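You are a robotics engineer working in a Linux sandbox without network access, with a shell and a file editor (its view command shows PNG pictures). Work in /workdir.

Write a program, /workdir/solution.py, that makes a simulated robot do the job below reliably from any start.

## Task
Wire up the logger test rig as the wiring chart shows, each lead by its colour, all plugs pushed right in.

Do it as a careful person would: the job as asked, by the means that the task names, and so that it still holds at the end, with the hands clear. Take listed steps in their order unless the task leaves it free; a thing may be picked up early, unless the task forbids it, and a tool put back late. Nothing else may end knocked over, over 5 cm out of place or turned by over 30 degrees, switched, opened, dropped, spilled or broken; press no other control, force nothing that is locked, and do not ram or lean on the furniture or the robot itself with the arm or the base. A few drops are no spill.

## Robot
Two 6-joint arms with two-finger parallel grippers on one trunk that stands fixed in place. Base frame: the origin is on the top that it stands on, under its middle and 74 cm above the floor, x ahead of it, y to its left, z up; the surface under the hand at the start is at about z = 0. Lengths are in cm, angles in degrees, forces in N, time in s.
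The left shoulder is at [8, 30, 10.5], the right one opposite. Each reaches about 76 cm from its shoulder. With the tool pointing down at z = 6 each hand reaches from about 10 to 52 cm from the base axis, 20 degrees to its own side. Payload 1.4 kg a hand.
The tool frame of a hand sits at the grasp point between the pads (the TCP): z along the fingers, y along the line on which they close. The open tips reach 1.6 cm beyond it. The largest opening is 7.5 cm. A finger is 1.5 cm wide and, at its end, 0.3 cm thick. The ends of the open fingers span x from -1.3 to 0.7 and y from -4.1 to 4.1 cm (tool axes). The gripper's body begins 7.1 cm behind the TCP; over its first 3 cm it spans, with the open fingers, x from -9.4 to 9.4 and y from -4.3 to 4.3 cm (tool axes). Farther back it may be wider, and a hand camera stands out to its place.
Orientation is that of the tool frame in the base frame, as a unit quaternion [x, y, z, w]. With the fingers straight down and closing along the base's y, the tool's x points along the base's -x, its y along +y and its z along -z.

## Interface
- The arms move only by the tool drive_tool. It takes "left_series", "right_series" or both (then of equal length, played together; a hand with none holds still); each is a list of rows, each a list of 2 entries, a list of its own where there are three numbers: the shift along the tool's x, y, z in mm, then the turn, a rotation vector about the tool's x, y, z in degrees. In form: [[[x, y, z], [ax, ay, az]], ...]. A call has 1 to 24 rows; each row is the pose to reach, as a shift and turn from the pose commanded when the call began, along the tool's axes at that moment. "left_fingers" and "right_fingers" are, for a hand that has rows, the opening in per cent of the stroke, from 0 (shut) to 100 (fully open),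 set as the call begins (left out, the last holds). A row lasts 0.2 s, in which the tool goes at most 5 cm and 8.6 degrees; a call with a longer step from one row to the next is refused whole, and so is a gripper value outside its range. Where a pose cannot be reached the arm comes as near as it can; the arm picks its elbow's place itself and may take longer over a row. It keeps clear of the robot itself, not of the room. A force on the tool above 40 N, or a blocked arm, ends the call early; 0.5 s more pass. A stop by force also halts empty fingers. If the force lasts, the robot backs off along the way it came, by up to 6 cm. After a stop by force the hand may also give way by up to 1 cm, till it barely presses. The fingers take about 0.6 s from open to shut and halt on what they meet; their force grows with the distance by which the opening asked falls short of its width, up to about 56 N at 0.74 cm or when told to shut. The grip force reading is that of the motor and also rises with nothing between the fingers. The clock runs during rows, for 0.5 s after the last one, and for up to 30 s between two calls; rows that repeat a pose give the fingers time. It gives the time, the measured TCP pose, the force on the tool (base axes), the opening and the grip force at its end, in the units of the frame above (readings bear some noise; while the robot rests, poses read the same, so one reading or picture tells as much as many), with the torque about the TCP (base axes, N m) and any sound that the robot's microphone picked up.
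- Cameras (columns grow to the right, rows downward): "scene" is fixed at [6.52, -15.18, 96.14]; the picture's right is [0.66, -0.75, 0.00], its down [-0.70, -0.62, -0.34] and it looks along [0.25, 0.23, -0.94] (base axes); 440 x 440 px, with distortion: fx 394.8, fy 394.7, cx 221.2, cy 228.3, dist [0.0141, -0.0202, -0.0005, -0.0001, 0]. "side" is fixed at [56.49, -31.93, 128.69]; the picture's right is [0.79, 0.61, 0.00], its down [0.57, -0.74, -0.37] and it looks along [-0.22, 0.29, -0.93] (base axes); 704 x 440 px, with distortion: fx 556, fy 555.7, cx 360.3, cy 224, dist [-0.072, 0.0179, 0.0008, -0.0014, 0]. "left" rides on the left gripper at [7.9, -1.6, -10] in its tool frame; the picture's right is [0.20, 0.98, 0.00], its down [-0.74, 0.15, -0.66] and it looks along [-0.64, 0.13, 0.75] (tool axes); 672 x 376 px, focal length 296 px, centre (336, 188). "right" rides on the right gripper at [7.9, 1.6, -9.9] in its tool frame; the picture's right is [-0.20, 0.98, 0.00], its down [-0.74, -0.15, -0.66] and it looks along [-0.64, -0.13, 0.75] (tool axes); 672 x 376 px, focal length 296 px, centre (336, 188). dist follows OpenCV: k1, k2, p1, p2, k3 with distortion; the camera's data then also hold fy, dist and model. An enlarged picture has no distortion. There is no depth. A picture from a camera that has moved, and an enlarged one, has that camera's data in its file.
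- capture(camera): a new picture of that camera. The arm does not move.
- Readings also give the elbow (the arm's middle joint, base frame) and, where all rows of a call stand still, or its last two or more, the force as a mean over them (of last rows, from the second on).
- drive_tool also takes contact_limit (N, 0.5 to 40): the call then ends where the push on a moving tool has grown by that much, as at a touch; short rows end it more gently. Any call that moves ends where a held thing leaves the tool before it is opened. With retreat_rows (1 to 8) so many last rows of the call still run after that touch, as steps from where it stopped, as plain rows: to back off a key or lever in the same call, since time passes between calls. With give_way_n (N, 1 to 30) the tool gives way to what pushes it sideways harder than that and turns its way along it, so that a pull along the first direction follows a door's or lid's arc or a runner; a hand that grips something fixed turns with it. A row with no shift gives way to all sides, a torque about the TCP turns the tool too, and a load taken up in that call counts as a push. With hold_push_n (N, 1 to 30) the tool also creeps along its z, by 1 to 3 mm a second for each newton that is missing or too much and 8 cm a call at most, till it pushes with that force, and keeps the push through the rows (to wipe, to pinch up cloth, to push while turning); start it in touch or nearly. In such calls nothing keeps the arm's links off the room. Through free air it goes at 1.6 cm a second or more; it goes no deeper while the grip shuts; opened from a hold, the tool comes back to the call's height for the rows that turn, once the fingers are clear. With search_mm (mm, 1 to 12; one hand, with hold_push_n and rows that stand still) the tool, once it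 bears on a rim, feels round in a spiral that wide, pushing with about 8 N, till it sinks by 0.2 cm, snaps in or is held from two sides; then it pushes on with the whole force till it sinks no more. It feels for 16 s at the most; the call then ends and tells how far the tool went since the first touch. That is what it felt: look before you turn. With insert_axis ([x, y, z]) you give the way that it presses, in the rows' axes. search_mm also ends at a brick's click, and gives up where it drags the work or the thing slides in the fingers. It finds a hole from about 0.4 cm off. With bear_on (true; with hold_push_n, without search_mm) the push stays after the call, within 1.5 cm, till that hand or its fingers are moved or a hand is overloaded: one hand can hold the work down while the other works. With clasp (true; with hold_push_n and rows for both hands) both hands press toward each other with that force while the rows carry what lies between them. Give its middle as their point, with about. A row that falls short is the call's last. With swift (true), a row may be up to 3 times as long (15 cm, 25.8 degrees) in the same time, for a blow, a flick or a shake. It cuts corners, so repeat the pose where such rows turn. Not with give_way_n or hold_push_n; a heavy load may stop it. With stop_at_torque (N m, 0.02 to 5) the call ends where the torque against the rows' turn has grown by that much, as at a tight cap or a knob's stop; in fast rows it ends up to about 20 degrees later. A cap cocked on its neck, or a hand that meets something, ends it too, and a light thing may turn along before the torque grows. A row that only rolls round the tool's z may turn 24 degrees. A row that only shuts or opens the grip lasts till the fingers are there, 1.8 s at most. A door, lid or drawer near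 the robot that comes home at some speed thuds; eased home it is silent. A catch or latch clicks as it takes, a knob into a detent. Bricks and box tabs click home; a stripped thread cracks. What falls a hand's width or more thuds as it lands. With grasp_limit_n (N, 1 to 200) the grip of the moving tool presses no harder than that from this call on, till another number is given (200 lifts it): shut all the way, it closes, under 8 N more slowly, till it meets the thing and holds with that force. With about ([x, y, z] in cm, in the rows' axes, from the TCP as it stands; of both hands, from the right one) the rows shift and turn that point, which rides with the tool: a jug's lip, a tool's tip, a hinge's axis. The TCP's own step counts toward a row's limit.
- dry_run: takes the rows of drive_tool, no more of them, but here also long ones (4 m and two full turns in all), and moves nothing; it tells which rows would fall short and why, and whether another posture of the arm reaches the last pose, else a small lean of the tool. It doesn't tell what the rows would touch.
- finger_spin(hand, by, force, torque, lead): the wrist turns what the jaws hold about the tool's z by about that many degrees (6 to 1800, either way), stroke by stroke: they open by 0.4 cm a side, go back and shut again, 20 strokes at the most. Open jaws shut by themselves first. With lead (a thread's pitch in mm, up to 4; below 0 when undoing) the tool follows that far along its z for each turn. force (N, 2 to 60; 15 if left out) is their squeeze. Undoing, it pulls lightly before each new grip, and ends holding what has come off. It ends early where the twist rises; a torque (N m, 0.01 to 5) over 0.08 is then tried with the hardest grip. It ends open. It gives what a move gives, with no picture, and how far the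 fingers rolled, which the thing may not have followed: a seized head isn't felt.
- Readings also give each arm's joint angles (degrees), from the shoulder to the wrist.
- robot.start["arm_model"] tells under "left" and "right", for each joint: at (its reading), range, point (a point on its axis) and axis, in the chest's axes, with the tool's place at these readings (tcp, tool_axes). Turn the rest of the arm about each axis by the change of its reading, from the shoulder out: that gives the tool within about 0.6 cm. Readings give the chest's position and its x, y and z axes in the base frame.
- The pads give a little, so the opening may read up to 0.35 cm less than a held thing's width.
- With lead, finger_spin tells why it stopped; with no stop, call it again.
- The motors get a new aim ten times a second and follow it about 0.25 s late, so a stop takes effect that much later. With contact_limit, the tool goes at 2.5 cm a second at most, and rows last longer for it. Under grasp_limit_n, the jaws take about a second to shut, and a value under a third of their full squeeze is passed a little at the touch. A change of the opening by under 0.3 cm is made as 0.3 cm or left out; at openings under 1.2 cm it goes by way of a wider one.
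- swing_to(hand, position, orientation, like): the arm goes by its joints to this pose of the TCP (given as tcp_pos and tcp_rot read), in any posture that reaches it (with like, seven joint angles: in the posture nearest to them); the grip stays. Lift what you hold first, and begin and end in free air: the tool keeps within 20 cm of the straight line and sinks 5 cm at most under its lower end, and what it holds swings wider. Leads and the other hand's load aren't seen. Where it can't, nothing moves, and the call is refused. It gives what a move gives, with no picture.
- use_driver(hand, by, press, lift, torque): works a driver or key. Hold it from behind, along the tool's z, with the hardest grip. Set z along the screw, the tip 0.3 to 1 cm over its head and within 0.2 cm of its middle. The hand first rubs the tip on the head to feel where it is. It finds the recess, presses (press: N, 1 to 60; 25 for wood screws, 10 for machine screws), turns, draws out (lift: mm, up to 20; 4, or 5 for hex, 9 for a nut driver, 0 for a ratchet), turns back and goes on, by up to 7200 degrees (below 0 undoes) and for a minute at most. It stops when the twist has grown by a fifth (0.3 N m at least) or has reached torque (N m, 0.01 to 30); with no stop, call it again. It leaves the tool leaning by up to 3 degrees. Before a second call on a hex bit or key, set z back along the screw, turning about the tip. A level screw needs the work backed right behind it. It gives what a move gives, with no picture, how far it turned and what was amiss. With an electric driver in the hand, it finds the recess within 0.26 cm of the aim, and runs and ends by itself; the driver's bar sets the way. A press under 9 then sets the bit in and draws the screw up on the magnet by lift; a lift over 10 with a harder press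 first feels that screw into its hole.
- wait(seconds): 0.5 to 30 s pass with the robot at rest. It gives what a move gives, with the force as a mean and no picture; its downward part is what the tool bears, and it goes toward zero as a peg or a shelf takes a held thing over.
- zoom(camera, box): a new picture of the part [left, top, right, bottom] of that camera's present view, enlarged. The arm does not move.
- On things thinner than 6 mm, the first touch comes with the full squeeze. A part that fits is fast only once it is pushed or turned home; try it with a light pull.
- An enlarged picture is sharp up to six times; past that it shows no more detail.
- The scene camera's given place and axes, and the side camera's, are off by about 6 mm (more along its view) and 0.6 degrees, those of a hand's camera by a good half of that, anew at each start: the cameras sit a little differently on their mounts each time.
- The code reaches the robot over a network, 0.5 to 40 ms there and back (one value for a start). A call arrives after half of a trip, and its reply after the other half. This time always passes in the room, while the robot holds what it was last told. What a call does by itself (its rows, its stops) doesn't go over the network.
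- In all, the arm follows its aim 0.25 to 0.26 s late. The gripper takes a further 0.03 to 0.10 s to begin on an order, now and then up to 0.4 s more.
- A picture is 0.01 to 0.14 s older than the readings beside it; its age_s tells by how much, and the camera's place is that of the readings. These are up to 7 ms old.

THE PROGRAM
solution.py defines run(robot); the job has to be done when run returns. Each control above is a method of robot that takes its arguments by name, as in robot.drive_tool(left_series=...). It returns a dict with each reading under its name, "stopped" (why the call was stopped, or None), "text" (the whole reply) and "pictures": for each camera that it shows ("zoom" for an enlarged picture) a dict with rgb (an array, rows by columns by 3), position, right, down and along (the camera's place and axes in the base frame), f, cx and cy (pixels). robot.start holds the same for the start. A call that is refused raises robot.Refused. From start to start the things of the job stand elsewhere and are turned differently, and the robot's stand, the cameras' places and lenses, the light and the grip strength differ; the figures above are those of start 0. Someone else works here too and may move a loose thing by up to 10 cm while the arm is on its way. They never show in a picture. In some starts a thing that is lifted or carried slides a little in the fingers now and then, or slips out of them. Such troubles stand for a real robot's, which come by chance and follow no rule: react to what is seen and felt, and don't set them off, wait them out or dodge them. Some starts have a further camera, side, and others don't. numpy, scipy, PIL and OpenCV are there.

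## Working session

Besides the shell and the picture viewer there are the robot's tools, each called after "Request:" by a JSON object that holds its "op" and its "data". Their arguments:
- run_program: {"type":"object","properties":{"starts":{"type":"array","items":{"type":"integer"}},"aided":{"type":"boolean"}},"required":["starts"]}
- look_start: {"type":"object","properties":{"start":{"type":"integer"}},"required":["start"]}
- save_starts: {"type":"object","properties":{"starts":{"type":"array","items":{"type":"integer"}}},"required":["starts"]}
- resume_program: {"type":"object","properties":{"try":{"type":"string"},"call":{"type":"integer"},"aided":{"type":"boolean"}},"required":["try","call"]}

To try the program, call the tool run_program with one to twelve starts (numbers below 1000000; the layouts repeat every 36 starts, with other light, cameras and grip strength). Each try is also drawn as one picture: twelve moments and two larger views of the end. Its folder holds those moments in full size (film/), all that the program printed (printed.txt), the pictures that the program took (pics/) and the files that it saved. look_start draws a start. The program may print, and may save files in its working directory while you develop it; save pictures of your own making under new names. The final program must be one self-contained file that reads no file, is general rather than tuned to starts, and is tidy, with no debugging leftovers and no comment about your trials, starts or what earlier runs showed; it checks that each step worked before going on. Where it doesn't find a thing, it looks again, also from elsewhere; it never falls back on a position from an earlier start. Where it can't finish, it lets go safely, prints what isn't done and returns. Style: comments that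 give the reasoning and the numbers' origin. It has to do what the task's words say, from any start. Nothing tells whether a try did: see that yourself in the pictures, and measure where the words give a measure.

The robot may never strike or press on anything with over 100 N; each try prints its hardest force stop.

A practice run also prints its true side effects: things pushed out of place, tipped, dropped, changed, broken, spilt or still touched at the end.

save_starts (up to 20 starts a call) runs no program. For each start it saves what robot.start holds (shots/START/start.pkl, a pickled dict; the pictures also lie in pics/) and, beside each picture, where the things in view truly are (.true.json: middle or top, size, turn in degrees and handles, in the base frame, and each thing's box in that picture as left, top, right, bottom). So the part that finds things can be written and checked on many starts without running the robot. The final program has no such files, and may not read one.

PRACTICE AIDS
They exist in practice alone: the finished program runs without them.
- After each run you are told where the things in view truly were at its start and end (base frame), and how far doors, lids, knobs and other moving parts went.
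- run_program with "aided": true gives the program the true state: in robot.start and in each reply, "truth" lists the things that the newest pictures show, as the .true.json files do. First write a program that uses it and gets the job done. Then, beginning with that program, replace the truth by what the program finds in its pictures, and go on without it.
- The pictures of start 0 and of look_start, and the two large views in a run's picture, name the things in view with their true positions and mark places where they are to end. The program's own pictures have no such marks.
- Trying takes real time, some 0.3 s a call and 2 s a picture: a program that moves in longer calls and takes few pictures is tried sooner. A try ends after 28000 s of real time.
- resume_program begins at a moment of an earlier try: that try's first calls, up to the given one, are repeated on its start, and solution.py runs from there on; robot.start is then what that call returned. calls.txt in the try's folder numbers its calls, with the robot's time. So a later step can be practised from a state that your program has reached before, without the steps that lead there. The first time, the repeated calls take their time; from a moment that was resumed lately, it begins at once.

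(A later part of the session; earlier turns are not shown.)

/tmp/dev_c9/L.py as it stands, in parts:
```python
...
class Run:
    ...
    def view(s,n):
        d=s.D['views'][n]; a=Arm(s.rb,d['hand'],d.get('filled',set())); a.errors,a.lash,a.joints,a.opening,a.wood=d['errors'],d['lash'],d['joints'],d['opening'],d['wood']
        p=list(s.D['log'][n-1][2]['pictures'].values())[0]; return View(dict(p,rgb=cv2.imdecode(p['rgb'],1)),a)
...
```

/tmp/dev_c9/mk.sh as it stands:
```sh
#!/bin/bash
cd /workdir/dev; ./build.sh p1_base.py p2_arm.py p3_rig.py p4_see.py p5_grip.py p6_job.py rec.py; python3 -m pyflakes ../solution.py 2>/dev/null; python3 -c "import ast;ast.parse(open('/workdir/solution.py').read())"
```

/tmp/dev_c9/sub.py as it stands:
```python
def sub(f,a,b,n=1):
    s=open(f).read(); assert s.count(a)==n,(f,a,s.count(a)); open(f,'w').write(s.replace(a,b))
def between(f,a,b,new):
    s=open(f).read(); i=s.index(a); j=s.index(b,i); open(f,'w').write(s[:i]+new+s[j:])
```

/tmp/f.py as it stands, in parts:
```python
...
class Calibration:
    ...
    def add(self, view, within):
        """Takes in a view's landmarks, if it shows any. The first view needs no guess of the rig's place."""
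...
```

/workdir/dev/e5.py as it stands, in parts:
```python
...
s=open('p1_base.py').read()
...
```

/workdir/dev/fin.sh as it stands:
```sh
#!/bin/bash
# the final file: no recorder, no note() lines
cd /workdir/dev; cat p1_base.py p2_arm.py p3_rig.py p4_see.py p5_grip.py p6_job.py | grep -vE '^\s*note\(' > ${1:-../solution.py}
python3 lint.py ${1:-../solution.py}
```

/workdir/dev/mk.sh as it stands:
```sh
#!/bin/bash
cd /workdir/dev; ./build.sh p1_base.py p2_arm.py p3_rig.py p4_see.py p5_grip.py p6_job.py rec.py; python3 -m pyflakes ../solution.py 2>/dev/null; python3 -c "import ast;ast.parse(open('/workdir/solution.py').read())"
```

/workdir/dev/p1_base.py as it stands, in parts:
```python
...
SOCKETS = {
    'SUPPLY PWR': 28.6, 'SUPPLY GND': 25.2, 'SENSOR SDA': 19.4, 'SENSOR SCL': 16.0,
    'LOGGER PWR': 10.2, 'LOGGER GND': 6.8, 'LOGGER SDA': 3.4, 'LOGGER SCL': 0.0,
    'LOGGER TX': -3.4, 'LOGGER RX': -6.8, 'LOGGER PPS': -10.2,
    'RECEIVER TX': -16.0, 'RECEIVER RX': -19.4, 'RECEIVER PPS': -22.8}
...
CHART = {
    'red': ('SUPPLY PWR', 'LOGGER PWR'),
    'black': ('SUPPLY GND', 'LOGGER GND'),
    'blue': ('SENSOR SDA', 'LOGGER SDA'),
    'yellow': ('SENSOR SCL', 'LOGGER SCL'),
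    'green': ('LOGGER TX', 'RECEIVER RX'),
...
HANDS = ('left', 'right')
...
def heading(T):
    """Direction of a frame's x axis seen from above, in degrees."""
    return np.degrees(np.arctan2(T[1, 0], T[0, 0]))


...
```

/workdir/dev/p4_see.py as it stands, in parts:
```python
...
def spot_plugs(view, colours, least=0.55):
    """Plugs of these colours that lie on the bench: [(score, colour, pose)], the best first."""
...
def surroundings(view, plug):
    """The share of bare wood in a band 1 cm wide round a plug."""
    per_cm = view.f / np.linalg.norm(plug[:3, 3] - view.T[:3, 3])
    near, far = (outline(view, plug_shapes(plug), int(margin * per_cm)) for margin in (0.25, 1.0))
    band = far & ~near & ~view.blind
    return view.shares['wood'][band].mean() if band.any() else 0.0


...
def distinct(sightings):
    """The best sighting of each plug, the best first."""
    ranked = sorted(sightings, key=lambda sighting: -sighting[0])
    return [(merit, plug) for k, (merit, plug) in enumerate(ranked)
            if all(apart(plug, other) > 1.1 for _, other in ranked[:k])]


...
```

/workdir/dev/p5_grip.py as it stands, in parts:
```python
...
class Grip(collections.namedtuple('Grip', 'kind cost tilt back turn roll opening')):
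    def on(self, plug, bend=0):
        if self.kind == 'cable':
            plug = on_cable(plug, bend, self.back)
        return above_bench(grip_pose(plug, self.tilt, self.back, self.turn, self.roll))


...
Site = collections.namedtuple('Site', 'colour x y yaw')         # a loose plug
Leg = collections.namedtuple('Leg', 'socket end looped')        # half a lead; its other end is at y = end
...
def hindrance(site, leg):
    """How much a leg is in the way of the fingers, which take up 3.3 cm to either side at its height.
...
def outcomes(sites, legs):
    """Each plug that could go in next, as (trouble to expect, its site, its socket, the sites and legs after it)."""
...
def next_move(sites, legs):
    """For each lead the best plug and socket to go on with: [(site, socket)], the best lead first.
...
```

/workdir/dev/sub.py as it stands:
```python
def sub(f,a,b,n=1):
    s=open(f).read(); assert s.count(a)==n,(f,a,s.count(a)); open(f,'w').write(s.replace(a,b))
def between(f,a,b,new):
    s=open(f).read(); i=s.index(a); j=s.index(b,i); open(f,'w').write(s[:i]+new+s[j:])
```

```bash
cd /workdir/dev; cat > t_sites.py <<'E'
# initial sites of each layout, from the survey of its latest run -> sites.pkl
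import glob,sys,pickle,ast
from L import *
from multiprocessing import Pool
def work(d):
    R=Run(d.split('/')[-1]); l=[l for l in open(d+'/notes.txt') if ' places ' in l][0]; end=int(l.split()[0]); P=ast.literal_eval(l.split('places')[1].strip())
    V=R.D['views']; S={c:[] for c in CHART}
    for h in HANDS:
        later=[V[n] for n in R.calls if n>end and V[n]['hand']==h][0]
        for n in [n for n in R.calls if n<=end and V[n]['hand']==h][-4:]:
            V[n]['wood'],V[n]['errors']=later['wood'],later['errors']; v=R.view(n)
            for sc,c,p in spot_plugs(v,list(CHART)): S[c].append((sc+.5*surroundings(v,p),p))
    return [(c,*np.round(p[:2,3],1),round(heading(p))) for c in S for _,p in distinct(S[c])[:2]]
if __name__=='__main__':
    last={}
    for r in sys.argv[1:]:
        for d in sorted(glob.glob(f'../runs/{r}_start*')): last[int(d.split('start')[1])%36]=d
    with Pool(2) as P: out=dict(zip(last,P.map(work,last.values())))
    pickle.dump(out,open('sites.pkl','wb')); print({k:len(v) for k,v in sorted(out.items())})
E
time OMP_NUM_THREADS=1 python3 t_sites.py 034 035 043 045 046 050 054
cat > t_ord3.py <<'E'
import pickle,sys,ast
from multiprocessing import Pool
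src=''.join(open(f).read() for f in('p1_base.py','p2_arm.py','p3_rig.py','p4_see.py','p5_grip.py'))
exec(src); S=pickle.load(open('sites.pkl','rb'))
AB={'RECEIVER RX':'rRX','RECEIVER TX':'rTX','RECEIVER PPS':'rP','LOGGER TX':'lTX','LOGGER RX':'lRX','LOGGER PPS':'lP'}
def work(k):
    st=frozenset(Site(*s) for s in S[k]),frozenset(); o=''; tot=0
    while st[0]:
        site,so=next_move(*st)[0]; h=sum(hindrance(site,g) for g in st[1])
        c,_,_,st=[x for x in outcomes(*st) if x[1]==site and x[2]==so][0]; tot+=c
        o+='%s(%.0f,%.0f)%s%s '%(site.colour[:3] if so not in AB else site.colour[0],site.x,site.y,AB.get(so,'>%.0f'%SOCKETS[so]),'!%.0f'%h if h>.5 else '')
    return o,tot
if __name__=='__main__':
    with Pool(2) as P: out=dict(zip(sorted(S),P.map(work,sorted(S))))
    if sys.argv[1]=='base': pickle.dump(out,open('ord_base.pkl','wb'))
    B=pickle.load(open('ord_base.pkl','rb'))
    half=lambda o,r:' '.join(w for w in o.split() if (w[1]=='(')==r)
    for k in out:
        for r in (True,False):
            if half(out[k][0],r)!=half(B[k][0],r): print(k,'%.1f'%B[k][1],half(B[k][0],r)); print('  ->%.1f'%out[k][1],half(out[k][0],r))
E
time python3 t_ord3.py base
```

```text
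{0: 14, 1: 14, 2: 14, 3: 14, 4: 14, 5: 14, 6: 14, 7: 14, 8: 14, 9: 14, 10: 14, 11: 14, 12: 14, 13: 14, 14: 14, 15: 14, 16: 14, 17: 14, 18: 14, 19: 14, 20: 14, 21: 14, 22: 14, 23: 14, 24: 14, 25: 14, 26: 14, 27: 14, 28: 14, 29: 14, 30: 14, 31: 14, 32: 14, 33: 14, 34: 14, 35: 14}
real	3m14.422s
user	5m37.486s
sys	0m5.247s

real	1m25.387s
user	2m30.279s
sys	0m0.228s
```

```bash
cd /workdir/dev; python3 - <<'E'
s=open('t_ord3.py').read()
s=s.replace("exec(src);","""A="            if partners:\\n"
assert src.count(A)==1
src=src.replace(A,"            cost += sum(%s for other in left if set(CHART[other.colour]) & filled)\\n"%sys.argv[1]+A) if sys.argv[1] not in('base','same') else src
exec(src);""")
open('t_ord3.py','w').write(s)
E
python3 t_ord3.py "0.3*max(-25.3-other.y-5*np.sin(np.radians(other.yaw)),0)"
```

```text
0 15.1 g(-6,-22)rRX w(-7,-16)rP w(-5,-12)lP o(-8,-7)rTX o(-7,-3)lRX g(-6,-26)lTX
  ->17.3 w(-5,-12)lP g(-6,-22)rRX w(-5,-16)rP o(-8,-7)rTX o(-7,-3)lRX g(-6,-26)lTX
1 14.9 w(-10,-16)rP w(-9,-12)lP o(-10,-9)rTX g(-10,-24)rRX o(-9,-5)lRX g(-7,-27)lTX
  ->15.3 w(-10,-16)rP w(-9,-12)lP o(-10,-9)rTX o(-9,-5)lRX g(-10,-24)rRX g(-7,-27)lTX
12 19.3 g(-9,-20)rRX w(-4,-12)lP w(-2,-16)rP o(-4,-8)rTX o(-3,-4)lRX g(-4,-24)lTX!4
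  ->19.5 w(-4,-12)lP g(-9,-20)rRX w(-2,-16)rP o(-4,-8)rTX o(-3,-4)lRX g(-4,-24)lTX!4
16 18.0 g(-7,-22)rRX w(-5,-18)rP!1 w(-5,-14)lP o(-9,-9)rTX!1 o(-9,-5)lRX g(-4,-26)lTX
  ->20.6 w(-5,-14)lP g(-7,-22)rRX w(-4,-18)rP!2 o(-9,-9)rTX!1 o(-9,-5)lRX g(-4,-26)lTX
21 10.7 g(-3,-24)rRX w(-8,-16)rP w(-9,-12)lP o(-6,-8)rTX o(-5,-4)lRX g(-3,-28)lTX
  ->14.0 w(-10,-12)lP g(-3,-24)rRX w(-4,-16)rP o(-6,-8)rTX o(-5,-4)lRX g(-3,-28)lTX
28 33.3 g(-5,-23)rRX w(-6,-19)rP!4 w(-5,-15)lP o(-6,-9)rTX!2 o(-5,-5)lRX g(-3,-27)lTX
  ->33.8 w(-6,-19)rP w(-5,-15)lP o(-6,-9)rTX!2 o(-5,-5)lRX g(-5,-23)rRX!4 g(-3,-27)lTX
28 33.3 bla(-9,4)>25 yel(-4,12)>16 yel(-4,8)>0 bla(-8,8)>7!3 red(-6,16)>10!5 red(-6,20)>29 blu(-11,25)>19!2 blu(-9,29)>3!1
  ->33.8 yel(-4,12)>16 bla(-9,4)>25 yel(-4,8)>0 bla(-8,8)>7!3 red(-6,16)>10!5 red(-6,20)>29 blu(-11,25)>19!2 blu(-9,29)>3!1
33 14.0 g(-10,-21)rRX w(-12,-14)rP w(-11,-10)lP o(-8,-6)rTX o(-7,-2)lRX g(-7,-25)lTX!1
  ->15.9 g(-10,-21)rRX w(-12,-14)rP w(-11,-10)lP o(-8,-6)rTX g(-7,-25)lTX!1 o(-7,-2)lRX
```

```bash
cd /workdir/dev; cat > t_leg.py <<'E'
import pickle,ast,numpy as np,collections
from L import SOCKETS,CHART,middle_of,heading
S=pickle.load(open('st_cache.pkl','rb')); by=collections.defaultdict(list)
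for s in S: by[s['run']].append(s)
rows=[];seen=set()
for run,ss in by.items():
    lay=int(run.split('start')[1])%36
    P=ast.literal_eval([l for l in open(f'../runs/{run}/notes.txt') if ' places ' in l][0].split('places')[1].strip())
    for a,b in zip(ss,ss[1:]):
        new=b['filled']-a['filled']; c=a['colour']
        if len(new)!=1 or set(CHART[c])&a['filled'] or len(P[c])<2: continue
        so=new.pop(); y=SOCKETS[so]; x0,y0=a['plug'][:2,3]; px,py=max(P[c],key=lambda p:abs(p[1]-y0)); side=np.sign(py-y0); spread=side*(py-y)
        p=b['points'][b['colours']==c]; q=p[(abs(p[:,0]+11)<.6)&(p[:,2]>1.6)&(abs(p[:,1]-y)<9)]
        if len(q)<3 or (lay,c) in seen: continue
        seen.add((lay,c)); rows.append((spread,x0,side*(np.median(q[:,1])-y),side*heading(a['plug']),lay,c,b['colour']))
for r in sorted(rows):
    if r[0]<12: print('spread %.1f x %.1f leg offset %.1f yaw0 %.0f L%d %s then %s'%r)
E
python3 t_leg.py
```

```text
spread -10.6 x -11.8 leg offset -1.9 yaw0 -49 L21 blue then blue
spread -4.8 x -3.5 leg offset -0.4 yaw0 -7 L22 red then blue
spread -4.0 x -4.1 leg offset -1.0 yaw0 1 L28 yellow then black
spread -3.0 x -4.6 leg offset -0.2 yaw0 -8 L5 yellow then black
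spread -2.8 x -6.8 leg offset 2.4 yaw0 14 L3 white then orange
spread -0.6 x -5.7 leg offset 0.5 yaw0 5 L29 green then green
spread 2.2 x -3.4 leg offset -1.0 yaw0 13 L25 white then white
spread 2.4 x -3.4 leg offset -1.6 yaw0 14 L23 green then white
spread 2.8 x -7.4 leg offset -1.9 yaw0 -14 L13 black then yellow
spread 2.8 x -6.7 leg offset -2.5 yaw0 14 L26 black then black
spread 3.0 x -4.6 leg offset -2.0 yaw0 2 L17 yellow then yellow
spread 3.0 x -4.4 leg offset -1.7 yaw0 -2 L10 yellow then yellow
spread 3.8 x -7.9 leg offset -3.0 yaw0 12 L19 black then yellow
spread 3.8 x -7.5 leg offset 3.6 yaw0 2 L13 white then green
spread 3.8 x -5.3 leg offset -1.3 yaw0 -8 L19 white then white
spread 4.0 x -4.3 leg offset -1.4 yaw0 2 L33 yellow then yellow
spread 4.6 x -9.2 leg offset 3.5 yaw0 -2 L12 green then white
spread 4.8 x -7.1 leg offset -3.0 yaw0 6 L19 orange then green
spread 4.8 x -6.1 leg offset -2.7 yaw0 7 L29 orange then orange
spread 5.0 x -4.7 leg offset -2.1 yaw0 12 L29 yellow then yellow
spread 5.6 x -10.0 leg offset -4.0 yaw0 14 L33 green then white
spread 5.6 x -4.7 leg offset -1.3 yaw0 -6 L26 red then red
spread 5.6 x -4.6 leg offset -1.0 yaw0 -22 L31 green then white
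spread 5.8 x -5.7 leg offset -1.5 yaw0 0 L24 white then white
spread 5.8 x -4.1 leg offset 5.9 yaw0 -7 L12 white then white
spread 6.2 x -4.6 leg offset -0.9 yaw0 -4 L7 orange then orange
spread 6.6 x -11.1 leg offset -2.6 yaw0 -10 L4 blue then red
spread 6.6 x -9.3 leg offset -2.3 yaw0 -14 L22 green then green
spread 6.6 x -8.5 leg offset -1.1 yaw0 -13 L33 red then red
spread 6.6 x -7.0 leg offset -2.4 yaw0 -12 L16 green then white
spread 6.6 x -6.8 leg offset -2.4 yaw0 -6 L25 red then red
spread 6.6 x -4.9 leg offset -1.6 yaw0 -10 L5 green then white
spread 6.8 x -7.0 leg offset -1.7 yaw0 -21 L27 orange then green
spread 6.8 x -5.2 leg offset -2.3 yaw0 8 L26 orange then green
spread 6.8 x -4.6 leg offset -0.0 yaw0 -4 L32 orange then white
spread 6.8 x -8.4 leg offset 1.4 yaw0 -25 L18 white then white
spread 6.8 x -6.7 leg offset -1.8 yaw0 -18 L15 white then white
spread 7.0 x -7.9 leg offset -2.3 yaw0 -7 L14 orange then orange
spread 7.0 x -7.7 leg offset -1.9 yaw0 -18 L4 orange then orange
spread 7.6 x -10.7 leg offset -1.7 yaw0 45 L18 green then green
spread 7.6 x -4.6 leg offset -1.2 yaw0 -9 L28 green then white
spread 7.8 x -8.5 leg offset -2.7 yaw0 -5 L18 black then yellow
spread 7.8 x -6.5 leg offset -1.2 yaw0 2 L12 black then black
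spread 7.8 x -6.0 leg offset -0.6 yaw0 -1 L28 white then white
spread 7.8 x -5.3 leg offset -1.2 yaw0 -2 L22 white then white
spread 8.0 x -7.7 leg offset 8.4 yaw0 -14 L16 yellow then black
spread 8.0 x -6.4 leg offset -0.7 yaw0 22 L6 yellow then yellow
spread 8.0 x -5.6 leg offset -1.5 yaw0 23 L12 yellow then red
spread 8.0 x -5.3 leg offset -1.6 yaw0 2 L11 orange then orange
spread 8.0 x -4.6 leg offset -0.7 yaw0 -6 L15 yellow then yellow
spread 8.6 x -6.7 leg offset -1.6 yaw0 1 L14 blue then red
spread 8.6 x -3.3 leg offset -0.9 yaw0 -3 L21 green then white
spread 8.8 x -7.7 leg offset 0.1 yaw0 -7 L31 white then white
spread 8.8 x -7.5 leg offset -2.1 yaw0 -10 L33 black then blue
spread 8.8 x -6.3 leg offset -2.1 yaw0 -7 L31 black then yellow
spread 8.8 x -5.0 leg offset 1.0 yaw0 1 L16 white then white
spread 9.0 x -8.6 leg offset -1.7 yaw0 2 L22 orange then orange
spread 9.0 x -8.0 leg offset -0.9 yaw0 -6 L30 orange then orange
spread 9.0 x -4.7 leg offset -0.8 yaw0 -1 L22 yellow then yellow
spread 9.8 x -9.5 leg offset -1.2 yaw0 -15 L20 red then red
spread 9.8 x -6.6 leg offset -1.0 yaw0 -0 L30 white then white
spread 9.8 x -5.5 leg offset -0.2 yaw0 6 L28 red then yellow
spread 9.8 x -3.5 leg offset -0.7 yaw0 3 L4 black then yellow
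spread 10.6 x -9.2 leg offset -1.8 yaw0 14 L15 blue then red
spread 10.6 x -8.6 leg offset -1.7 yaw0 7 L30 blue then red
spread 10.6 x -3.9 leg offset -0.4 yaw0 -5 L18 blue then red
spread 10.8 x -7.9 leg offset -0.5 yaw0 24 L21 white then white
spread 11.0 x -6.0 leg offset -0.4 yaw0 -8 L28 orange then orange
spread 11.0 x -5.0 leg offset 0.8 yaw0 -14 L8 orange then orange
spread 11.0 x -3.5 leg offset 0.3 yaw0 7 L9 orange then white
spread 11.6 x -5.4 leg offset -0.1 yaw0 -28 L8 blue then red
spread 11.8 x -14.5 leg offset -1.6 yaw0 10 L3 red then black
spread 11.8 x -8.9 leg offset 1.4 yaw0 -4 L12 red then red
spread 11.8 x -4.3 leg offset -0.2 yaw0 9 L7 black then red
```

```bash
cd /workdir/dev; python3 - <<'E'
s=open('t_ord3.py').read()
a=s.index('A="'); b=s.index('exec(src);')
s=s[:a]+'''if sys.argv[1] not in('base','same'):
    for A,B in zip(sys.argv[1::2],sys.argv[2::2]):
        assert src.count(A)==1,A
        src=src.replace(A,B)
'''+s[b:]
open('t_ord3.py','w').write(s)
E
python3 t_ord3.py "Leg(socket, end, False)" "Leg(socket, end + side * np.interp(spread, [6, 17], [2, 0]) * min(site.x, 0), False)"
```

```text
1 14.9 w(-10,-16)rP w(-9,-12)lP o(-10,-9)rTX g(-10,-24)rRX o(-9,-5)lRX g(-7,-27)lTX
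  ->16.4 w(-10,-16)rP w(-9,-12)lP o(-10,-9)rTX o(-9,-5)lRX g(-10,-24)rRX g(-7,-27)lTX
1 14.9 bla(-7,4)>7 yel(-10,9)>0 yel(-10,13)>16 blu(-7,27)>19 blu(-5,31)>3 red(-11,17)>10 red(-9,21)>29 bla(-6,0)>25!5
  ->16.4 bla(-7,4)>7 yel(-11,13)>16!1 bla(-6,0)>25 yel(-8,9)>0!1 blu(-7,27)>19 blu(-5,31)>3 red(-10,21)>29 red(-11,17)>10!5
2 11.2 red(-6,24)>29 bla(-9,10)>25 bla(-9,8)>7 yel(-6,14)>0 yel(-6,17)>16 red(-5,22)>10!4 blu(-7,30)>19 blu(-8,34)>3
  ->10.4 bla(-9,6)>7 yel(-6,14)>0 yel(-6,17)>16 red(-6,24)>29 bla(-3,10)>25 red(-5,22)>10!4 blu(-7,30)>19 blu(-8,34)>3
3 24.1 w(-7,-17)lP o(-7,-8)rTX o(-7,-4)lRX g(-13,-18)lTX g(-11,-20)rRX w(-3,-13)rP!2
  ->21.4 w(-8,-13)lP w(-5,-17)rP o(-7,-8)rTX o(-7,-4)lRX g(-12,-22)rRX g(-5,-18)lTX!6
3 24.1 bla(-4,5)>25 yel(-7,12)>0 yel(-5,16)>16 bla(-4,8)>7 blu(-9,26)>19 blu(-7,30)>3 red(-15,22)>29 red(-13,18)>10!5
  ->21.4 bla(-4,5)>25 yel(-7,12)>0 yel(-5,16)>16 bla(-4,8)>7 blu(-9,26)>19 blu(-7,30)>3 red(-15,22)>29 red(-13,18)>10!4
4 16.5 o(-8,-13)rTX o(-5,-9)lRX w(-10,-17)lP!1 w(-9,-21)rP g(-12,-25)rRX g(-11,-28)lTX!1
  ->15.0 o(-8,-13)rTX o(-5,-9)lRX w(-10,-17)lP!1 w(-9,-21)rP g(-12,-25)rRX g(-11,-28)lTX
4 16.5 bla(-3,1)>7 yel(-5,9)>0 yel(-4,13)>16 bla(-4,-3)>25!1 blu(-11,22)>19 blu(-8,26)>3!1 red(-16,15)>29 red(-14,12)>10!4
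  ->15.0 bla(-3,1)>7 yel(-5,9)>0!1 yel(-4,13)>16 bla(-4,-3)>25!1 blu(-11,22)>19 blu(-8,26)>3 red(-16,15)>29 red(-14,12)>10!4
5 16.4 bla(-9,1)>7 yel(-5,9)>0!1 yel(-4,13)>16 red(-6,19)>10 red(-5,23)>29 bla(-3,5)>25!4 blu(-10,30)>19 blu(-8,34)>3
  ->16.6 bla(-9,5)>25 yel(-5,9)>0 bla(-8,8)>7 yel(-4,13)>16!2 red(-6,19)>10!3 red(-5,23)>29!1 blu(-10,30)>19 blu(-8,34)>3
7 25.8 o(-5,-9)lRX o(-3,-13)rTX w(-4,-19)lP g(-13,-19)rRX g(-5,-23)lTX!3 w(-4,-23)rP!1
  ->22.8 o(-5,-9)lRX o(-3,-13)rTX w(-4,-19)lP g(-13,-19)rRX g(-5,-23)lTX w(-4,-23)rP!1
7 25.8 blu(-14,20)>19 red(-12,16)>29 red(-12,12)>10 yel(-6,8)>16 bla(-4,-1)>7 bla(-5,-5)>25!1 yel(-4,4)>0!1 blu(-8,24)>3!5
  ->22.8 bla(-4,-1)>7 yel(-5,4)>0!1 yel(-6,8)>16!3 red(-13,12)>10!1 blu(-14,20)>3 blu(-13,20)>19 red(-7,16)>29!5 bla(-5,-5)>25!1
8 24.8 w(-12,-18)rP w(-11,-14)lP!1 o(-5,-9)rTX!2 o(-4,-5)lRX g(-4,-27)rRX g(-2,-31)lTX
  ->23.6 w(-12,-18)rP w(-11,-14)lP o(-5,-9)rTX!2 o(-4,-5)lRX g(-4,-27)rRX g(-2,-31)lTX
8 24.8 bla(-10,4)>7 blu(-6,28)>19 yel(-5,8)>0!3 yel(-5,11)>16 red(-8,16)>10!1 blu(-3,31)>3 red(-6,20)>29!2 bla(-7,0)>25!3
  ->23.6 yel(-5,8)>0 yel(-5,11)>16 red(-8,16)>10!1 blu(-6,28)>19 blu(-3,31)>3 red(-6,20)>29!2 bla(-10,4)>7!5 bla(-7,0)>25!3
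9 19.8 w(-13,-12)rP o(-4,-9)rTX w(-12,-8)lP!5 o(-4,-5)lRX g(-4,-26)rRX g(-3,-30)lTX
  ->13.5 w(-13,-12)rP o(-4,-9)rTX w(-12,-8)lP!1 o(-4,-5)lRX g(-4,-26)rRX g(-3,-30)lTX
10 11.4 red(-6,24)>29 bla(-8,9)>25 bla(-7,8)>7 yel(-4,17)>16 yel(-1,13)>0 red(-6,20)>10!4 blu(-5,35)>19 blu(-5,36)>3
  ->11.2 bla(-7,5)>7 red(-6,24)>29 bla(-3,9)>25!1 yel(-4,17)>16 yel(-1,13)>0 red(-6,20)>10!4 blu(-5,35)>19 blu(-5,36)>3
11 21.4 o(-5,-8)lRX w(-4,-16)rP o(-3,-11)rTX w(-2,-20)lP!1 g(-8,-28)rRX g(-6,-32)lTX
  ->21.1 w(-5,-20)rP w(-2,-16)lP o(-5,-11)rTX!5 o(-5,-8)lRX!2 g(-8,-28)rRX g(-6,-32)lTX
11 21.4 red(-6,17)>29 red(-4,13)>10 yel(-11,8)>16 yel(-13,5)>0!1 blu(-9,21)>3!3 blu(-9,20)>19!2 bla(-10,-1)>7 bla(-10,-4)>25
  ->21.1 red(-6,17)>29 red(-4,13)>10 yel(-14,5)>0 yel(-10,8)>16 blu(-9,21)>3!3 blu(-9,20)>19!2 bla(-10,-1)>7 bla(-10,-4)>25
12 19.3 yel(-5,12)>16 red(-9,18)>10 red(-8,22)>29 bla(-3,3)>7 bla(-3,-1)>25 yel(-6,8)>0!3 blu(-5,31)>19!1 blu(-5,35)>3
  ->20.2 red(-8,22)>29 yel(-5,12)>16 red(-8,18)>10!1 bla(-3,3)>7 bla(-3,-1)>25 yel(-6,8)>0!3 blu(-5,31)>19!1 blu(-5,35)>3
13 10.6 w(-8,-10)lP g(-11,-20)lTX g(-10,-20)rRX w(-3,-14)rP!1 o(-11,-5)rTX!1 o(-10,-1)lRX!1
  ->9.3 w(-8,-10)lP g(-11,-20)lTX g(-10,-20)rRX w(-3,-14)rP o(-11,-5)rTX!1 o(-10,-1)lRX!1
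13 10.6 bla(-7,8)>7 yel(-7,12)>0 yel(-7,16)>16 red(-10,21)>10 red(-7,25)>29 bla(-1,4)>25!1 blu(0,34)>19 blu(2,36)>3
  ->9.3 bla(-7,8)>7 yel(-8,16)>16 yel(-3,12)>0 red(-10,21)>10 red(-7,25)>29 bla(-1,4)>25!1 blu(0,34)>19 blu(2,36)>3
14 19.9 o(-8,-13)rTX o(-5,-9)lRX w(-7,-17)lP!2 w(-6,-21)rP g(-14,-24)rRX g(-13,-28)lTX!2
  ->17.6 o(-8,-13)rTX o(-5,-9)lRX w(-7,-17)lP!2 w(-6,-21)rP g(-14,-24)rRX g(-13,-28)lTX
14 19.9 bla(-6,-1)>7 blu(-7,24)>19 red(-6,17)>29!1 red(-6,13)>10 bla(-8,-4)>25 yel(-9,9)>16 yel(-8,5)>0 blu(-6,28)>3!4
  ->17.6 bla(-6,-1)>7 red(-6,13)>10 blu(-7,24)>19 red(-5,17)>29!1 bla(-8,-4)>25 yel(-9,9)>16 yel(-8,5)>0 blu(-6,28)>3!4
15 19.9 blu(-9,26)>19 yel(-4,8)>0 bla(-4,2)>7!4 yel(-4,12)>16 red(-10,16)>10 blu(-9,30)>3 red(-11,20)>29!1 bla(-4,-1)>25!3
  ->16.2 yel(-4,8)>0 blu(-9,26)>19 bla(-4,2)>7!2 yel(-4,12)>16 red(-10,16)>10 blu(-9,30)>3 red(-11,20)>29 bla(-4,-1)>25!3
16 18.0 g(-7,-22)rRX w(-5,-18)rP!1 w(-5,-14)lP o(-9,-9)rTX!1 o(-9,-5)lRX g(-4,-26)lTX
  ->20.2 w(-5,-14)lP g(-7,-22)rRX w(-4,-18)rP!2 o(-9,-9)rTX!1 o(-9,-5)lRX g(-4,-26)lTX
18 14.0 w(-8,-14)lP w(-4,-17)rP o(-10,-9)rTX o(-10,-5)lRX g(-10,-25)rRX g(-11,-27)lTX!1
  ->13.1 w(-8,-14)lP w(-4,-17)rP o(-10,-9)rTX o(-10,-5)lRX g(-10,-25)rRX g(-11,-27)lTX
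18 14.0 bla(-9,3)>7 yel(-7,9)>0!1 yel(-6,12)>16 blu(-4,26)>19 red(-9,16)>10!1 blu(-3,30)>3 red(-7,20)>29!1 bla(-7,-1)>25!2
  ->13.1 bla(-9,3)>7 yel(-7,12)>16 yel(-6,9)>0!1 blu(-4,26)>19 red(-9,16)>10!1 blu(-3,30)>3 red(-7,20)>29!1 bla(-7,-1)>25!2
19 15.8 o(-7,-6)lRX g(-5,-17)lTX g(-5,-20)rRX w(-5,-10)lP w(-1,-14)rP o(-4,-2)rTX!2
  ->15.7 w(-4,-14)rP w(-5,-10)lP o(-7,-6)lRX g(-5,-17)lTX g(-5,-20)rRX!1 o(-4,-2)rTX!2
19 15.8 red(-8,24)>29 bla(-8,7)>25 bla(-8,8)>7 yel(-6,16)>16 yel(-3,12)>0 red(-9,20)>10!4 blu(-5,33)>19 blu(-3,36)>3
  ->15.7 bla(-8,7)>7 yel(-6,16)>16 yel(-3,12)>0 red(-9,20)>10 red(-7,24)>29 bla(-4,3)>25!3 blu(-5,33)>19 blu(-3,36)>3
20 17.3 w(-6,-14)lP w(-4,-18)rP o(-8,-8)rTX o(-8,-4)lRX g(-12,-22)rRX g(-11,-26)lTX!2
  ->15.6 w(-6,-14)lP w(-4,-18)rP o(-8,-8)rTX o(-8,-4)lRX g(-12,-22)rRX g(-11,-26)lTX
20 17.3 bla(-7,1)>7 yel(-4,12)>0 yel(-3,16)>16 blu(-7,28)>19 red(-10,20)>29!1 red(-9,16)>10!1 bla(-2,4)>25!1 blu(-6,32)>3
  ->15.6 bla(-7,4)>7 yel(-4,12)>0 yel(-3,16)>16 blu(-7,28)>19 blu(-6,32)>3 red(-10,16)>10!1 red(-10,20)>29 bla(-5,1)>25!5
21 10.7 g(-3,-24)rRX w(-8,-16)rP w(-9,-12)lP o(-6,-8)rTX o(-5,-4)lRX g(-3,-28)lTX
  ->10.7 g(-3,-24)rRX w(-10,-12)lP w(-4,-16)rP o(-6,-8)rTX o(-5,-4)lRX g(-3,-28)lTX
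23 17.7 yel(-4,14)>0 yel(-6,17)>16 bla(-4,8)>7 red(-5,23)>10 red(-4,27)>29 bla(-2,5)>25!5 blu(2,35)>19 blu(1,36)>3
  ->16.2 yel(-4,14)>0 yel(-6,17)>16 bla(-4,8)>7 red(-5,23)>10 red(-4,27)>29 bla(-2,5)>25!4 blu(2,35)>19 blu(1,36)>3
24 21.4 bla(-4,0)>7 yel(-4,8)>0!2 yel(-4,12)>16 red(-10,18)>10 red(-10,22)>29 bla(-2,4)>25!1 blu(-10,30)>19 blu(-8,34)>3
  ->22.5 bla(-4,0)>7 yel(-4,8)>0!2 yel(-4,12)>16 red(-11,22)>29 red(-10,18)>10 bla(-2,4)>25!2 blu(-10,30)>19 blu(-8,34)>3
25 17.8 w(-3,-12)lP o(-6,-4)rTX g(-14,-15)lTX g(-13,-19)rRX w(-2,-8)rP!1 o(-6,-0)lRX!2
  ->13.0 g(-14,-19)rRX w(-3,-12)rP w(-4,-8)lP o(-6,-4)lRX g(-6,-15)lTX!1 o(-5,-0)rTX
25 17.8 bla(-9,7)>7 yel(-9,14)>0 yel(-8,17)>16 red(-7,26)>29 red(-4,22)>10 bla(-4,4)>25!3 blu(1,36)>19 blu(-1,36)>3
  ->13.0 bla(-9,7)>7 yel(-9,14)>0!1 yel(-8,17)>16 red(-7,26)>29 red(-4,22)>10 bla(-4,4)>25!2 blu(1,36)>19 blu(-1,36)>3
26 19.1 yel(-9,14)>0 yel(-7,17)>16 red(-5,26)>29 red(-3,23)>10 bla(-7,8)>7!1 bla(-3,4)>25!2 blu(6,38)>19 blu(3,36)>3
  ->18.2 yel(-9,14)>0 yel(-7,17)>16 red(-5,26)>29 red(-3,23)>10 bla(-7,8)>7!1 bla(-3,4)>25!1 blu(6,38)>19 blu(3,36)>3
27 13.9 o(-7,-3)lRX g(-8,-17)lTX g(-6,-20)rRX w(-6,-13)rP w(-4,-9)lP!1 o(-5,0)rTX
  ->13.1 w(-5,-9)lP o(-7,-3)lRX g(-8,-17)lTX g(-6,-20)rRX w(-3,-13)rP!1 o(-5,0)rTX
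27 13.9 yel(-5,14)>0 yel(-5,17)>16 bla(-4,8)>7 red(-7,22)>10 red(-6,26)>29 bla(-3,5)>25!3 blu(-5,33)>19 blu(-4,36)>3
  ->13.1 yel(-5,14)>0 yel(-5,17)>16 bla(-4,8)>7 red(-7,22)>10 red(-6,26)>29 bla(-3,5)>25!2 blu(-5,33)>19 blu(-4,36)>3
28 33.3 g(-5,-23)rRX w(-6,-19)rP!4 w(-5,-15)lP o(-6,-9)rTX!2 o(-5,-5)lRX g(-3,-27)lTX
  ->33.8 w(-6,-19)rP w(-5,-15)lP o(-6,-9)rTX!2 o(-5,-5)lRX g(-5,-23)rRX!4 g(-3,-27)lTX
28 33.3 bla(-9,4)>25 yel(-4,12)>16 yel(-4,8)>0 bla(-8,8)>7!3 red(-6,16)>10!5 red(-6,20)>29 blu(-11,25)>19!2 blu(-9,29)>3!1
  ->33.8 yel(-4,12)>16 bla(-9,4)>25 yel(-4,8)>0 bla(-8,8)>7!3 red(-6,16)>10!5 red(-6,20)>29 blu(-11,25)>19!2 blu(-9,29)>3!1
29 17.6 w(-9,-15)rP w(-9,-11)lP o(-6,-6)lRX o(-4,-2)rTX g(-6,-20)lTX!3 g(-7,-20)rRX!2
  ->17.8 w(-10,-11)lP w(-4,-15)rP o(-6,-6)lRX o(-4,-2)rTX!1 g(-6,-20)lTX!3 g(-7,-20)rRX!2
29 17.6 bla(-5,6)>25 yel(-6,11)>0 bla(-5,8)>7 yel(-4,15)>16 red(-5,19)>10!1 red(-4,23)>29!2 blu(-5,34)>19 blu(-3,36)>3
  ->17.8 yel(-6,11)>0 yel(-4,15)>16 bla(-5,6)>25 bla(-5,8)>7 red(-5,19)>10!1 red(-4,23)>29!2 blu(-5,34)>19 blu(-3,36)>3
30 22.2 o(-8,-11)rTX o(-8,-7)lRX w(-6,-16)lP!3 w(-6,-20)rP g(-15,-23)rRX g(-14,-27)lTX!1
  ->24.2 o(-9,-7)lRX o(-3,-11)rTX w(-6,-16)lP!3 w(-6,-20)rP g(-15,-23)rRX g(-14,-27)lTX
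30 22.2 bla(-8,2)>7 yel(-8,7)>0!2 yel(-8,11)>16 blu(-9,26)>19 red(-8,15)>10!3 blu(-8,30)>3 red(-7,19)>29!1 bla(-7,-2)>25!1
  ->24.2 red(-8,19)>29 red(-7,15)>10 yel(-8,11)>16!3 bla(-8,2)>7 bla(-7,-2)>25 yel(-7,7)>0!1 blu(-9,26)>19!5 blu(-8,30)>3
31 27.7 g(-5,-22)rRX w(-8,-18)rP!1 w(-7,-14)lP o(-10,-10)rTX!1 o(-8,-6)lRX g(-2,-25)lTX!2
  ->32.7 g(-5,-22)rRX w(-7,-14)lP w(-7,-18)rP!2 o(-10,-10)rTX!1 o(-8,-6)lRX g(-2,-25)lTX!2
31 27.7 bla(-6,2)>7 yel(-4,8)>0!3 blu(-6,26)>3 red(-4,16)>10 red(-4,20)>29 blu(-6,20)>19 yel(-4,12)>16!5 bla(-6,-2)>25!1
  ->32.7 yel(-4,8)>0 blu(-6,26)>3 red(-4,16)>10 red(-4,20)>29 blu(-6,20)>19 yel(-4,12)>16!5 bla(-6,2)>7!5 bla(-6,-2)>25!1
32 14.7 o(-5,-4)lRX w(-6,-10)lP g(-5,-21)lTX g(-3,-20)rRX w(-3,-14)rP o(-4,-0)rTX
  ->13.6 w(-6,-10)lP o(-5,-4)lRX g(-5,-21)lTX g(-3,-20)rRX w(-3,-14)rP o(-4,-0)rTX
32 14.7 bla(-7,8)>7 yel(-6,13)>0 yel(-6,17)>16 red(-9,22)>10 red(-8,26)>29 bla(-1,5)>25!3 blu(5,37)>19 blu(4,36)>3
  ->13.6 bla(-7,8)>7 yel(-6,13)>0 yel(-6,17)>16 red(-9,22)>10 red(-8,26)>29 bla(-1,5)>25!2 blu(5,37)>19 blu(4,36)>3
33 14.0 g(-10,-21)rRX w(-12,-14)rP w(-11,-10)lP o(-8,-6)rTX o(-7,-2)lRX g(-7,-25)lTX!1
  ->12.9 w(-12,-10)lP g(-10,-21)rRX w(-6,-14)rP o(-8,-6)rTX o(-7,-2)lRX g(-7,-25)lTX
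33 14.0 blu(-6,29)>19 bla(-8,6)>25 bla(-8,8)>7 yel(-4,16)>16 yel(-2,12)>0 blu(-5,33)>3 red(-8,26)>29!1 red(-7,22)>10!4
  ->12.9 bla(-8,6)>25 bla(-8,8)>7 yel(-4,16)>16 yel(-2,12)>0 blu(-6,29)>19 blu(-5,33)>3 red(-8,26)>29!1 red(-7,22)>10!3
34 12.5 yel(-7,15)>16 red(-11,23)>10 red(-9,26)>29 bla(-9,10)>25 bla(-9,8)>7!2 yel(-2,20)>0 blu(-11,33)>19 blu(-13,36)>3
  ->13.8 bla(-9,10)>25 bla(-9,8)>7 yel(-7,15)>0 yel(-6,17)>16 blu(-11,33)>19 blu(-13,36)>3 red(-11,23)>10!2 red(-9,26)>29!3
35 19.6 w(-8,-8)lP o(-4,-2)lRX g(-5,-20)lTX g(-3,-20)rRX w(-4,-12)rP!3 o(-5,1)rTX
  ->16.7 w(-8,-8)lP o(-4,-2)lRX g(-5,-20)lTX g(-3,-20)rRX w(-4,-12)rP!1 o(-5,1)rTX
35 19.6 bla(-6,6)>7 yel(-7,13)>0 yel(-7,17)>16 red(-8,24)>29 bla(-2,10)>25!1 red(-7,21)>10!5 blu(-8,32)>19 blu(-9,36)>3
  ->16.7 bla(-6,6)>7 yel(-7,13)>0 yel(-7,17)>16 red(-8,24)>29 bla(-2,10)>25 red(-7,21)>10!5 blu(-8,32)>19 blu(-9,36)>3
```

```bash
cd /workdir/dev; python3 t_ord3.py "            if partners:
" "            cost += sum(3*np.clip(-other.x-6,0,1) for other in left if other.y < -24 and set(CHART[other.colour]) & filled)
            if partners:
"
```

```text
1 14.9 w(-10,-16)rP w(-9,-12)lP o(-10,-9)rTX g(-10,-24)rRX o(-9,-5)lRX g(-7,-27)lTX
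  ->15.3 w(-10,-16)rP w(-9,-12)lP o(-10,-9)rTX o(-9,-5)lRX g(-10,-24)rRX g(-7,-27)lTX
33 14.0 g(-10,-21)rRX w(-12,-14)rP w(-11,-10)lP o(-8,-6)rTX o(-7,-2)lRX g(-7,-25)lTX!1
  ->17.7 w(-12,-10)lP o(-8,-6)rTX o(-7,-2)lRX g(-10,-21)lTX g(-10,-20)rRX w(-6,-14)rP!3
```

```bash
cd /workdir/dev; for d in ../runs/0{34,35,43,45,46,50,54}_start*; do n=${d##*start}; l=$((n%36)); case $l in 0|5|12|16|21|23|28|31|33|1) echo "L$l $n $(grep -E 'find green' $d/notes.txt | sed -E 's/^([0-9]+) find green \[\([0-9.]+, (\[[^]]*\]).*/\1:\2/' | uniq | tr '\n' ' ')";; esac; done | sort -V
```

```text
L0 252 34:[-6.9, -26.4] 85:[-6.4, -27.4] 300:[-6.1, -27.8] 
L1 109 790:[-7.8, -27.4] 841:[-6.8, -29.0] 844:[-6.8, -29.0] 
L1 145 692:[-7.9, -27.4] 743:[-6.8, -29.0] 746:[-6.7, -29.0] 
L1 253 197:[-7.9, -27.4] 247:[-6.7, -29.1] 301:[-5.5, -30.2] 
L5 113 644:[-4.9, -22.0] 695:[-4.0, -26.2] 904:[-4.1, -26.2] 
L5 185 303:[-4.9, -21.9] 352:[-4.0, -26.2] 566:[-4.0, -26.2] 
L12 228 517:[-9.2, -20.0] 568:[-8.8, -24.6] 782:[-6.8, -28.3] 
L16 88 482:[-7.0, -21.9] 529:[-5.0, -27.1] 749:[-3.7, -28.1] 
L16 232 475:[-7.0, -21.9] 521:[-5.2, -27.1] 732:[-3.9, -28.2] 
L21 237 274:[-3.3, -27.7] 322:[-3.3, -27.9] 543:[2.5, -28.0] 
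L21 273 34:[-3.3, -23.6] 82:[-3.3, -27.9] 302:[2.6, -28.3] 
L23 95 196:[-4.4, -16.9] 250:[-2.9, -21.2] 253:[-2.9, -21.2] 
L23 239 34:[-4.4, -16.9] 81:[-2.6, -16.4] 248:[-1.4, -16.0] 
L28 244 34:[-4.6, -23.4] 82:[-3.8, -27.5] 294:[-3.8, -27.6] 
L31 103 34:[-3.2, -25.5] 85:[-2.9, -25.7] 313:[-2.8, -26.2] 
L31 139 36:[-4.6, -21.8] 88:[-2.9, -25.8] 306:[-2.8, -25.8] 
L31 247 34:[-3.2, -25.4] 83:[-2.9, -25.7] 300:[-2.9, -25.8] 
L33 213 34:[-10.9, -25.1] 87:[-9.8, -28.1] 248:[-3.9, -33.6] 279:[-9.7, -29.6] 
L33 249 34:[-10.9, -25.1] 84:[-9.7, -28.2] 243:[-3.9, -33.5] 273:[-9.7, -29.6] 
L33 285 34:[-11.0, -25.1] 83:[-9.8, -28.2] 245:[-4.0, -33.5] 276:[-9.8, -29.6] 
L33 321 34:[-10.0, -21.2] 92:[-9.8, -28.2] 253:[-3.4, -33.8] 285:[-9.3, -29.7] 
```

```bash
cd /workdir/dev; python3 - <<'E'
from sub import *
sub('p5_grip.py','''            if partners:
''','''            # Spacers stand beside the rig's right end, from x = -6 on. The loose plug of a half-wired lead
            # should not wait behind them, since work on other leads may shove it 6 cm ahead.
            cost += sum(np.interp(other.x, [-7.5, -6.5], [2, 0]) for other in left
                        if other.y < SOCKETS['RECEIVER PPS'] - 1 and filled & set(CHART[other.colour]))
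            if partners:
''')
E
python3 t_ord3.py same; cat > t_ord4.py <<'E'
import sys; sys.argv=['','same']
exec(open('t_ord3.py').read().split("if __name__")[0])
def go(k,g):
    sites=frozenset([Site(*s) for s in S[k] if s[0] in('white','orange')]+[Site('green',*g)]); st=sites,frozenset([Leg('RECEIVER RX',g[1],False)]); o=''
    while st[0]:
        site,so=next_move(*st)[0]; h=sum(hindrance(site,g) for g in st[1])
        c,_,_,st=[x for x in outcomes(*st) if x[1]==site and x[2]==so][0]
        o+='%s(%.0f,%.0f)%s%s '%(site.colour[0],site.x,site.y,AB[so],'!%.0f'%h if h>.5 else '')
    print(k,o)
go(12,(-8.8,-24.6,-35)); go(0,(-6.4,-27.4,-30)); go(33,(-9.8,-28.1,-55))
E
python3 t_ord4.py
```

```text
1 14.9 w(-10,-16)rP w(-9,-12)lP o(-10,-9)rTX g(-10,-24)rRX o(-9,-5)lRX g(-7,-27)lTX
  ->15.3 w(-10,-16)rP w(-9,-12)lP o(-10,-9)rTX o(-9,-5)lRX g(-10,-24)rRX g(-7,-27)lTX
33 14.0 g(-10,-21)rRX w(-12,-14)rP w(-11,-10)lP o(-8,-6)rTX o(-7,-2)lRX g(-7,-25)lTX!1
  ->17.7 w(-12,-10)lP o(-8,-6)rTX o(-7,-2)lRX g(-10,-21)lTX g(-10,-20)rRX w(-6,-14)rP!3
12 w(-4,-12)lP w(-2,-16)rP o(-4,-8)rTX o(-3,-4)lRX g(-9,-25)lTX!3 
0 w(-7,-16)rP w(-5,-12)lP o(-8,-7)rTX o(-7,-3)lRX g(-6,-27)lTX 
33 w(-12,-14)rP w(-11,-10)lP g(-10,-28)lTX!1 o(-8,-6)rTX!2 o(-7,-2)lRX 
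```

```bash
cd /workdir/dev; ./fin.sh /tmp/f.py; ./mk.sh
```

```text
1979 lines
```

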